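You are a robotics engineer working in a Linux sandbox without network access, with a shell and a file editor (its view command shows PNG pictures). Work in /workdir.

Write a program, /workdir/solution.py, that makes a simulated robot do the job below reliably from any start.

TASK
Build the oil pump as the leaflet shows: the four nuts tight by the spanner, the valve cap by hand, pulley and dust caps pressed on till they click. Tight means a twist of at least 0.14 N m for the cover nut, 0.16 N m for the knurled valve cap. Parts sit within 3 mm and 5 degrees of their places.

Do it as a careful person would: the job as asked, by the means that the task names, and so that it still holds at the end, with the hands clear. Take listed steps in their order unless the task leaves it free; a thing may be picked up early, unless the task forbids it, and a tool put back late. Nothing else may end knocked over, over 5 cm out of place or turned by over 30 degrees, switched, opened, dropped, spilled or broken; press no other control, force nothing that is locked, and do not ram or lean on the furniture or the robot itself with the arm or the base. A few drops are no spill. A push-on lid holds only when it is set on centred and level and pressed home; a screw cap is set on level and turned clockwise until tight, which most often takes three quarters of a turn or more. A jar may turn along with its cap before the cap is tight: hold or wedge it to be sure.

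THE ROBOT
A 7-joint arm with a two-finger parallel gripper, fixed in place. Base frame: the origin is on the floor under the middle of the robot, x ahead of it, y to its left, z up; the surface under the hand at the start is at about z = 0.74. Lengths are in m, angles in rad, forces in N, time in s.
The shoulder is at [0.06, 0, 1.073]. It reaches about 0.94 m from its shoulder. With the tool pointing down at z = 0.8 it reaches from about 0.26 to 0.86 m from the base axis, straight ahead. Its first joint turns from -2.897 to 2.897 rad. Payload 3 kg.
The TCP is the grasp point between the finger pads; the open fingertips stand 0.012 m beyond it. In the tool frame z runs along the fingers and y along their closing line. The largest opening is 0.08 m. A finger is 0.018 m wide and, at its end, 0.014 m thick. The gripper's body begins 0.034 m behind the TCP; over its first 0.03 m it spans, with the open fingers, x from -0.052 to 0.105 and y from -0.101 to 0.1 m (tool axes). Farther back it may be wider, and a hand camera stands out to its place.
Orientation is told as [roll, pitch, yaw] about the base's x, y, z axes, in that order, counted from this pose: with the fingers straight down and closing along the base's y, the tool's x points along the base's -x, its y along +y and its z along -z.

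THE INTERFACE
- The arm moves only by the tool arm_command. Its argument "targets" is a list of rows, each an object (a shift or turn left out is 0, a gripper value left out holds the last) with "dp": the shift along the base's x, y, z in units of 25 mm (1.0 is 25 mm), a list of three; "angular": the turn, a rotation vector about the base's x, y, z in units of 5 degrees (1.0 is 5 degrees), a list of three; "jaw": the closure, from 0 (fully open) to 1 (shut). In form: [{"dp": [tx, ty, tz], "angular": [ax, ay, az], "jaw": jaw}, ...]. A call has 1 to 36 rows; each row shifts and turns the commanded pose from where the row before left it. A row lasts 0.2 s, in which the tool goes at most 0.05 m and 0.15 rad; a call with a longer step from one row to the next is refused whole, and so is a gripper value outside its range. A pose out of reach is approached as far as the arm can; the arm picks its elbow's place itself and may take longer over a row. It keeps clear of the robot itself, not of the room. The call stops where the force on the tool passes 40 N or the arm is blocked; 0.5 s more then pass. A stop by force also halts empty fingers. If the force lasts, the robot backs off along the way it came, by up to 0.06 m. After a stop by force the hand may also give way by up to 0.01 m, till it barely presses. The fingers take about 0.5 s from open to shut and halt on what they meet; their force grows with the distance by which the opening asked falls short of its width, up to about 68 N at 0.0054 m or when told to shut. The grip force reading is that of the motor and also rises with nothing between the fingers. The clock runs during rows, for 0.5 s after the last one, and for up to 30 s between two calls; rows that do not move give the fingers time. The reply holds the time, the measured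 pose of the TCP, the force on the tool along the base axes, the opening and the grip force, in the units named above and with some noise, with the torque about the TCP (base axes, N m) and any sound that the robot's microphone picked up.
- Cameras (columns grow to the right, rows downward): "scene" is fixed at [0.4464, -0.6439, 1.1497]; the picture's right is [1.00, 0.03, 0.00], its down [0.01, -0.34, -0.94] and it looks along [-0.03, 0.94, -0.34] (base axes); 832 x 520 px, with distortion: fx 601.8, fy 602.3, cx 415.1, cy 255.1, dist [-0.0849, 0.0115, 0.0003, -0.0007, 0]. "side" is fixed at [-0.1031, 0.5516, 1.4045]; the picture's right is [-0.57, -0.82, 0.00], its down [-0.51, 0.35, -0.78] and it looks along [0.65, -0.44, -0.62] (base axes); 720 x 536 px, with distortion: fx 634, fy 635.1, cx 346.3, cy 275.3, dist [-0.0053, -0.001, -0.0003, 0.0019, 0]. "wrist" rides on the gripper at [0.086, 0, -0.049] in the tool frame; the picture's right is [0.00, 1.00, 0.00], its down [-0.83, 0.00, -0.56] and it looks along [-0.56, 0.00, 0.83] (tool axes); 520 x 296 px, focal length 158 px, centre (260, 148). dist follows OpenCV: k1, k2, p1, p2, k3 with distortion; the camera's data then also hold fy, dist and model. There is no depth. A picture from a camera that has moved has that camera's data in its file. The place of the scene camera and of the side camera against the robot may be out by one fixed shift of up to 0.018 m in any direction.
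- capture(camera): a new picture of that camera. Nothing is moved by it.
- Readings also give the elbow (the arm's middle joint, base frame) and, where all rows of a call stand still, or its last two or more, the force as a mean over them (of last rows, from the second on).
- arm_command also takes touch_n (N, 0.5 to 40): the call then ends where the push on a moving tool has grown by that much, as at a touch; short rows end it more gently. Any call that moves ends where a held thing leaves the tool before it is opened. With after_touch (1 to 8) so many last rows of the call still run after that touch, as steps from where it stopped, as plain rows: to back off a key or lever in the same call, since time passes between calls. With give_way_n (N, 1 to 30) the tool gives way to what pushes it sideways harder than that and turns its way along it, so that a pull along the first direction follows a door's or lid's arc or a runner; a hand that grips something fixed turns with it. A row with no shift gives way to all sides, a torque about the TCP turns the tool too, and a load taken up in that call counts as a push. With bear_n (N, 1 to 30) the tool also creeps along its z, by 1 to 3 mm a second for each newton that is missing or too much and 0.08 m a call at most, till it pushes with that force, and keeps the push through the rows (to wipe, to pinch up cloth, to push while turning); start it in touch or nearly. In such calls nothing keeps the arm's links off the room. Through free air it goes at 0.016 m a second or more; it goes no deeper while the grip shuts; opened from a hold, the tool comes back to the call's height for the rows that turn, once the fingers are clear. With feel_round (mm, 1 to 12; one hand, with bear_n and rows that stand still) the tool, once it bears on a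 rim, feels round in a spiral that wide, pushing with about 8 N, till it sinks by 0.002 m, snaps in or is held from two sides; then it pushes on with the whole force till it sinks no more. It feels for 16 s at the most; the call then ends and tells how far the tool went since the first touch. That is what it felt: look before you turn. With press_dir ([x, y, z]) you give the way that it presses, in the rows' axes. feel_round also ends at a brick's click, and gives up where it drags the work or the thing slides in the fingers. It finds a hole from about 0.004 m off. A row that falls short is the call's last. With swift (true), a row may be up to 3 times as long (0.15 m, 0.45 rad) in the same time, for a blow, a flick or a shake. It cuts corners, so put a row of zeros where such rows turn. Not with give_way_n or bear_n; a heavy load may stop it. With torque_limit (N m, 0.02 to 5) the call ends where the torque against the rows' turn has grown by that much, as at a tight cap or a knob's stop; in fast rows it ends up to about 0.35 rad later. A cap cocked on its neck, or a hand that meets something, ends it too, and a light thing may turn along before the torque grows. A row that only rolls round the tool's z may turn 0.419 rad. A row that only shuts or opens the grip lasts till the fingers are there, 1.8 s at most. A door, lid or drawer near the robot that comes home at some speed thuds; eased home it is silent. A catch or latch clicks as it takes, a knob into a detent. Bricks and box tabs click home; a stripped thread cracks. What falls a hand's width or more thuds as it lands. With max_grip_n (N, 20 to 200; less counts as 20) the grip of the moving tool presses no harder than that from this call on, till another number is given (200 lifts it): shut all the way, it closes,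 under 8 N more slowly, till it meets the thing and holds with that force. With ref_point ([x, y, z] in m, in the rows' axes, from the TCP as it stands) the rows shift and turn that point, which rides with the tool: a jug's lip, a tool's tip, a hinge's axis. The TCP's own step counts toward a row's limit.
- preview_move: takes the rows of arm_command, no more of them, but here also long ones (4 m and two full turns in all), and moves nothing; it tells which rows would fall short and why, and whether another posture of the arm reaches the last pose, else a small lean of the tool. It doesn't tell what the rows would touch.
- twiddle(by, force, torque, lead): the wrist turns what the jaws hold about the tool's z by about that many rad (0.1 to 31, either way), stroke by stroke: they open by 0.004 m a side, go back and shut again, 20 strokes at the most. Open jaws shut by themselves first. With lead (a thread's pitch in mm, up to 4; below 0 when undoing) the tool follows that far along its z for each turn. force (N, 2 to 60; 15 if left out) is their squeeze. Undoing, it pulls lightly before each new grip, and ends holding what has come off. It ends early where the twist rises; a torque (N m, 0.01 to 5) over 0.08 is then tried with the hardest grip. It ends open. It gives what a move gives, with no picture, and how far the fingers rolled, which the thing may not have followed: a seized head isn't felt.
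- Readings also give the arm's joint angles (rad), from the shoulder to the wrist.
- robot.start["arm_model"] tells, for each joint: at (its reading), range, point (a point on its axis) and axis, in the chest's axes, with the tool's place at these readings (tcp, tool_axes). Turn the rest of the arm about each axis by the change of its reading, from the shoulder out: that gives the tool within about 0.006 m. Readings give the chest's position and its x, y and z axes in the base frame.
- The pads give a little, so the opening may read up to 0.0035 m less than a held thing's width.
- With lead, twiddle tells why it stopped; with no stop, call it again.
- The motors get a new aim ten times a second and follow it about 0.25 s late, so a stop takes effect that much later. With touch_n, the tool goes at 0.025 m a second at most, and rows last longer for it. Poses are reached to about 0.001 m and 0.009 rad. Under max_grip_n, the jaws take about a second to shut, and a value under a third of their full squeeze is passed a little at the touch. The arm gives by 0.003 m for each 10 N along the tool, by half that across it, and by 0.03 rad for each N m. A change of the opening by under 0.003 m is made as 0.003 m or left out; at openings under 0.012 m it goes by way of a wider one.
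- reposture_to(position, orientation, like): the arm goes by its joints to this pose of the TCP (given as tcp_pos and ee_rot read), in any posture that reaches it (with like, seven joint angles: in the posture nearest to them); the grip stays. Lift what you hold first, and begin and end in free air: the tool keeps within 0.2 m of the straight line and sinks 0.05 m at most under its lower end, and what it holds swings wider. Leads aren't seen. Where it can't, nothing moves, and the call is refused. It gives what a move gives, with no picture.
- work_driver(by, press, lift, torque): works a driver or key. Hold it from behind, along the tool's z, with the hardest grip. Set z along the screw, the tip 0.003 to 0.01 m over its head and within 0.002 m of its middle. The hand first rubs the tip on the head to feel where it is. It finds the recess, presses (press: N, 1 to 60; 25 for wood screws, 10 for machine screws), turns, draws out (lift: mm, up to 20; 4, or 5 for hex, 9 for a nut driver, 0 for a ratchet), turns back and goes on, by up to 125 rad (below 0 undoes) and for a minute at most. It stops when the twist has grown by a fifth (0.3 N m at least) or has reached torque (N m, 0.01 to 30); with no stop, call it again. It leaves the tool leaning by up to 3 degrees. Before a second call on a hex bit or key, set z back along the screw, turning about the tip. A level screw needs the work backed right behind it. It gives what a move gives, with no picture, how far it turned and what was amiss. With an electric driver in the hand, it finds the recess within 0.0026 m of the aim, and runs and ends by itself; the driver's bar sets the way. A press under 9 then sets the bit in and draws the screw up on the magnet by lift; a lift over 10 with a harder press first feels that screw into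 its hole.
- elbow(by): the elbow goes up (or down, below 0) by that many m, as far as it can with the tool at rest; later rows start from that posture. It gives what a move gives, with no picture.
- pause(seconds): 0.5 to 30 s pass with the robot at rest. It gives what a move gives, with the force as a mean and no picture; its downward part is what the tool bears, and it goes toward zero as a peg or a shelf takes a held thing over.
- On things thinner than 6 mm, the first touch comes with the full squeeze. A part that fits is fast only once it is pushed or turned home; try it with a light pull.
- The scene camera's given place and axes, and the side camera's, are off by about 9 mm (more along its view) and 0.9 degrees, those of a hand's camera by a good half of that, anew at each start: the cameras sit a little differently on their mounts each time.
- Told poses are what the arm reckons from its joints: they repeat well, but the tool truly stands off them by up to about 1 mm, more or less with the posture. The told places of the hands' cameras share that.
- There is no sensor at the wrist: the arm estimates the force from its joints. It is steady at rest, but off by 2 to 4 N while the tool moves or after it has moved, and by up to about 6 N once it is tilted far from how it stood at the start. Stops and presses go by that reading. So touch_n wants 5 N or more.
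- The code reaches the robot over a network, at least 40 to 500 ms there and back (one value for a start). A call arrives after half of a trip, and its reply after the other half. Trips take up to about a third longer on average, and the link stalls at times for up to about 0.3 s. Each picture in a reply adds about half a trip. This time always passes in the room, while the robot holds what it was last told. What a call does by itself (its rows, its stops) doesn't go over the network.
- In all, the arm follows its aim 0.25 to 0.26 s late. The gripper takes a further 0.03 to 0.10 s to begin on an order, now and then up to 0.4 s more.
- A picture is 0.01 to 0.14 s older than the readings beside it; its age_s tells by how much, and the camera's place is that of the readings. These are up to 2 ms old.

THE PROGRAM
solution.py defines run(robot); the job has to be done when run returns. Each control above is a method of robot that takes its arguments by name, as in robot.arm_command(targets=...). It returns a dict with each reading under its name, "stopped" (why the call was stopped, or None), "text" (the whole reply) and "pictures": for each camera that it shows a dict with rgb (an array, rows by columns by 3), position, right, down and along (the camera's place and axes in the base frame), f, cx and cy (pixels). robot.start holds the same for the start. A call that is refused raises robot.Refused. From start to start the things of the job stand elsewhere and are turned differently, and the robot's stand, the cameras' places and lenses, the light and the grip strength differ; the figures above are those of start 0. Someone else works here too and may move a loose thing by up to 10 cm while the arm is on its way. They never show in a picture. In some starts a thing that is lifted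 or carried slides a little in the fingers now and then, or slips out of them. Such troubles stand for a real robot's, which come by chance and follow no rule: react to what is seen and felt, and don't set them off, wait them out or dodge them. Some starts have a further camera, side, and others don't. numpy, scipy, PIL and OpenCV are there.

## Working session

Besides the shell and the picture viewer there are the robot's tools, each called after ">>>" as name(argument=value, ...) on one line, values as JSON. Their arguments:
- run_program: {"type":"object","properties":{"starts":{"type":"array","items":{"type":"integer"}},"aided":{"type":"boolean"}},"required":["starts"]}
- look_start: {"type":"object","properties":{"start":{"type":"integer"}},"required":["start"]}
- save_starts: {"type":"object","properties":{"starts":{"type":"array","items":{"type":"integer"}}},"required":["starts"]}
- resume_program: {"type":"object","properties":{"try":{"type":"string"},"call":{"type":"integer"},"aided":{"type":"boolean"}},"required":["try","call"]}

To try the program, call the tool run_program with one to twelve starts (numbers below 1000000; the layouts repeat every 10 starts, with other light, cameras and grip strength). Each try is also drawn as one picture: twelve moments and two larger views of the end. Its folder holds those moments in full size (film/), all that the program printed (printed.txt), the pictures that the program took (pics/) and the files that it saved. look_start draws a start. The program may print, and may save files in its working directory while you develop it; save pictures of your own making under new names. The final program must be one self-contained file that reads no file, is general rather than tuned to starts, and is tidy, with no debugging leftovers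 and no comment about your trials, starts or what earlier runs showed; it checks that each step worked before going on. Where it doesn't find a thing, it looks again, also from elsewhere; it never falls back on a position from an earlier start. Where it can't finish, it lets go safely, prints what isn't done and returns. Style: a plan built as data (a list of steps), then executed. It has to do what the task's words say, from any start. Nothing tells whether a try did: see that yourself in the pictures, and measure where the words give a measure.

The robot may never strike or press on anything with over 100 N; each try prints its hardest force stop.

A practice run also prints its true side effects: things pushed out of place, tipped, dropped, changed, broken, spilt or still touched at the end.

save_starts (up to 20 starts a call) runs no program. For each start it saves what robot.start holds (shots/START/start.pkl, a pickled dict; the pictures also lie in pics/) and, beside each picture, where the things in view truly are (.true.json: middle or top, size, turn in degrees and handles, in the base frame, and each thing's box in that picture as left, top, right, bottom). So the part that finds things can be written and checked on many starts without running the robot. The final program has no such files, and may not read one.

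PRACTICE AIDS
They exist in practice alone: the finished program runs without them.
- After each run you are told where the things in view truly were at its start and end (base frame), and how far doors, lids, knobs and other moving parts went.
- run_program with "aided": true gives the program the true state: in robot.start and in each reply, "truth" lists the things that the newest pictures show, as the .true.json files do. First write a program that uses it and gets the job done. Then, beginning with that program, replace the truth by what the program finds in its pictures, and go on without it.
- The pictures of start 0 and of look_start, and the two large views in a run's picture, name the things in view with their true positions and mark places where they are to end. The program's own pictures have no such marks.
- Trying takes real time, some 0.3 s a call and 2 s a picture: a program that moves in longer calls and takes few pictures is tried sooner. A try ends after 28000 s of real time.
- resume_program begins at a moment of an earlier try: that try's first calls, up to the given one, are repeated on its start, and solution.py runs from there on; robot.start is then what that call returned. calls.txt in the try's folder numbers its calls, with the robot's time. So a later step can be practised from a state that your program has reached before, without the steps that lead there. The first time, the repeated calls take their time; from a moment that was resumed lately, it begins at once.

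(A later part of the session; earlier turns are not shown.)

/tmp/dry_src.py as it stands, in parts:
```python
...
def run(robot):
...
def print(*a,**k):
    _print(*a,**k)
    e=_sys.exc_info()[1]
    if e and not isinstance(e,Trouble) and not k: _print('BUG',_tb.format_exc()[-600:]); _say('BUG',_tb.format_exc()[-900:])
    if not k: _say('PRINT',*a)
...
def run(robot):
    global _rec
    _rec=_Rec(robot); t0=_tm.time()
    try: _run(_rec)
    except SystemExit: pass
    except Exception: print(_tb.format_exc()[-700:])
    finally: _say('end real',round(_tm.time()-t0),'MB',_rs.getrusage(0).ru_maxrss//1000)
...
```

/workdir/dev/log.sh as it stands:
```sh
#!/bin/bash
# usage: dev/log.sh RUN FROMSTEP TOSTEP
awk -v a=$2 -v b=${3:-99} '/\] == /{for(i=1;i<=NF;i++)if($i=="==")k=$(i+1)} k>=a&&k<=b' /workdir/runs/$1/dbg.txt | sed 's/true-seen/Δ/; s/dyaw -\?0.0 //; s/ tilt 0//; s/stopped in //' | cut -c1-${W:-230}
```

```bash
cd /workdir && cat > dev/t90.py <<'E'
import sys
def blk(run,a,n):
    C={int(l.split()[0]):float(l.split()[1]) for l in open(f'runs/{run}/calls.txt')}
    print(run[4:],a,' '.join(f'{C[k]-C[k-1]:.1f}' for k in range(a,a+n)))
for r,a,n in (('061_start120',1170,71),('061_start121',1190,75),('057_start110',1258,74),('057_start111',1134,75),
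 ('061_start120',1259,10),('061_start121',1281,14),('057_start110',1348,14),('061_start120',1272,8),('061_start121',1298,7),('057_start110',1365,7),
 ('061_start120',1294,16),('061_start121',1317,18),('057_start110',1386,13),('061_start120',1328,14),('061_start121',1351,16),('061_start120',1360,14),('061_start121',1385,14),('057_start110',1448,12)): blk(r,a,n)
E
python3 dev/t90.py; W=150 dev/log.sh 057_start110 23 23 | tail -5;  W=150 dev/log.sh 057_start111 23 23 | tail -5; python3 -c "
import cv2; im=cv2.imread('runs/061_start120/film.png'); print(im.shape); cv2.imwrite('v/a.png',im[im.shape[0]//2:])"
```

```text
start120 1170 1.3 1.3 1.9 1.4 0.9 3.7 1.2 1.3 3.0 1.9 1.5 1.0 1.3 1.1 1.0 3.7 1.1 1.3 1.2 2.7 1.7 1.2 3.4 2.5 1.1 3.5 2.5 1.1 2.7 1.7 1.2 4.2 2.5 1.1 2.8 1.8 1.1 2.8 1.6 1.2 2.7 1.7 1.1 2.8 1.7 1.1 2.7 1.8 1.1 2.7 1.7 1.1 2.8 1.7 1.1 2.7 1.8 1.1 3.1 1.8 1.2 2.7 1.8 1.2 3.9 1.7 1.2 1.9 1.3 1.0 4.1
start121 1190 1.3 1.9 1.4 0.9 3.6 1.2 1.4 3.2 2.0 1.6 0.9 1.4 1.1 1.1 3.7 1.2 1.4 1.3 1.4 1.1 3.0 1.8 1.1 2.6 1.8 1.1 2.6 1.7 1.2 3.4 1.7 1.2 2.5 1.6 1.2 2.9 1.8 1.2 2.5 1.8 1.1 2.6 1.8 1.1 3.4 2.5 1.1 2.6 1.8 1.1 2.6 1.7 1.2 3.3 2.6 1.1 2.6 1.7 1.2 3.4 1.7 1.2 2.5 1.6 1.2 2.5 1.6 1.2 2.5 1.6 1.1 1.5 1.4 1.0 4.1
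start110 1258 0.9 1.8 1.1 0.9 4.0 0.9 1.2 1.1 1.2 2.8 1.7 1.2 0.7 1.6 1.1 0.9 3.2 0.9 1.2 1.1 1.2 0.9 2.6 1.4 0.9 2.6 1.5 1.0 2.5 2.3 1.0 2.5 1.9 1.0 2.6 1.4 0.9 2.6 1.5 1.0 2.9 1.5 1.0 2.5 1.8 1.3 2.6 1.9 1.0 2.5 2.0 0.9 2.6 1.3 1.3 2.6 1.5 1.0 2.5 1.6 0.9 2.5 1.8 0.9 2.6 1.5 1.0 2.5 2.0 0.9 1.7 1.1 0.8 4.0
start111 1134 1.2 1.8 1.3 0.9 3.5 1.1 1.3 1.3 1.3 3.0 1.9 1.5 0.8 1.4 1.0 0.9 3.7 1.1 1.3 1.0 2.5 1.5 1.1 3.2 2.4 1.1 2.5 1.7 1.1 2.5 1.6 1.0 2.9 1.8 1.1 2.5 1.7 1.0 3.3 2.3 1.0 2.5 1.7 1.1 2.5 1.6 1.1 2.5 1.5 1.1 2.5 1.8 1.1 2.5 1.7 1.1 2.5 1.7 1.0 2.5 1.7 1.0 2.5 1.5 1.1 2.5 1.7 1.1 2.4 1.5 1.1 1.3 1.1 0.9 4.1
start120 1259 1.3 1.5 1.5 0.9 4.4 1.2 3.1 1.3 0.9 3.0
start121 1281 1.4 1.4 1.5 1.6 1.0 5.6 1.2 1.4 1.3 1.4 3.2 1.3 1.0 2.8
start110 1348 1.0 1.2 1.3 1.3 0.8 3.8 0.9 1.2 1.1 1.1 3.0 1.1 0.8 2.7
start120 1272 1.0 2.2 1.1 1.3 4.8 2.3 1.1 2.1
start121 1298 1.1 2.2 1.1 5.0 2.4 1.1 2.8
start110 1365 0.8 1.8 0.9 4.5 2.2 0.9 2.0
start120 1294 1.3 1.9 1.8 1.0 4.1 1.3 1.3 1.3 1.4 3.5 2.3 2.3 2.3 1.8 1.2 2.5
start121 1317 1.3 2.0 1.4 0.9 4.2 1.2 1.4 1.3 1.4 2.2 6.2 2.4 2.3 2.4 2.4 2.2 1.1 2.6
start110 1386 1.0 1.7 1.2 0.7 4.0 1.0 3.1 2.2 2.1 2.2 1.7 0.9 2.4
start120 1328 1.3 2.0 1.5 0.9 4.8 1.1 1.3 1.4 1.3 2.9 2.3 1.8 1.1 3.3
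start121 1351 1.4 1.3 1.4 1.8 1.5 1.1 5.7 1.1 1.4 1.3 1.4 2.8 2.4 1.8 1.1 3.2
start120 1360 1.2 1.9 1.6 0.9 5.7 1.1 1.4 1.3 1.3 2.8 2.3 1.6 0.9 4.5
start121 1385 1.3 1.8 1.5 1.0 5.2 1.2 1.3 1.4 1.4 2.7 2.4 1.8 0.9 3.3
start110 1448 1.0 1.6 1.3 0.9 5.4 1.0 1.1 2.5 2.2 1.5 1.0 4.3
[1269 t1749]    stop: row 3: touch   z65.8 [-1.5, 0.4, 0.1] w25.8
[1272 t1753] window [212. 149.]
[1328 t1848]    stop: row 5: the torque grew by the amount asked   z63.2 [-0.3, 0.3, -0.3] w25.9
[1330 t1850] wound True
[1334 t1855] seated True (81.7,0.0,46.0|96.9) 1.29 
[1145 t1744]    stop: row 4: touch   z65.2 [-1.3, 0.4, -0.3] w25.4
[1148 t1747] window [210. 150.]
[1205 t1849]    stop: row 3: the torque grew by the amount asked   z63.4 [1.1, 0.7, 0.9] w25.4
[1207 t1851] wound True
[1211 t1857] seated True (81.7,-0.0,46.0|106.9) 1.32 
(1000, 1280, 3)
```

View /workdir/v/a.png

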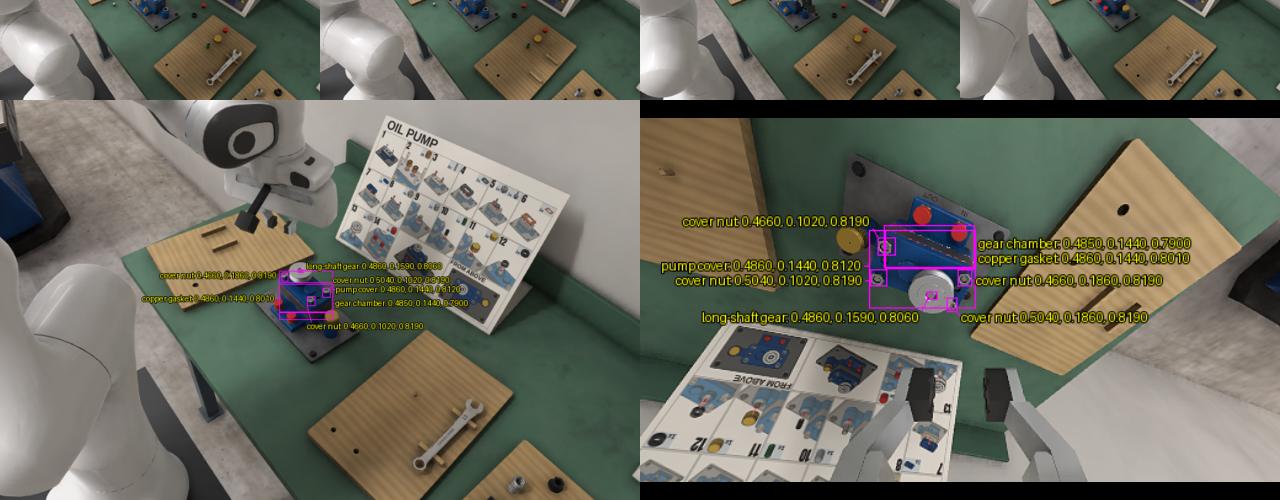

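```bash
cd /workdir && cmp solution.py dev/old/solution_061.py && echo same && python3 -m py_compile solution.py && wc -l solution.py && grep -nE "open\(|pickle|imwrite|np\.save|truth|inject|recorder" solution.py | head
```

```text
same
2023 solution.py
```

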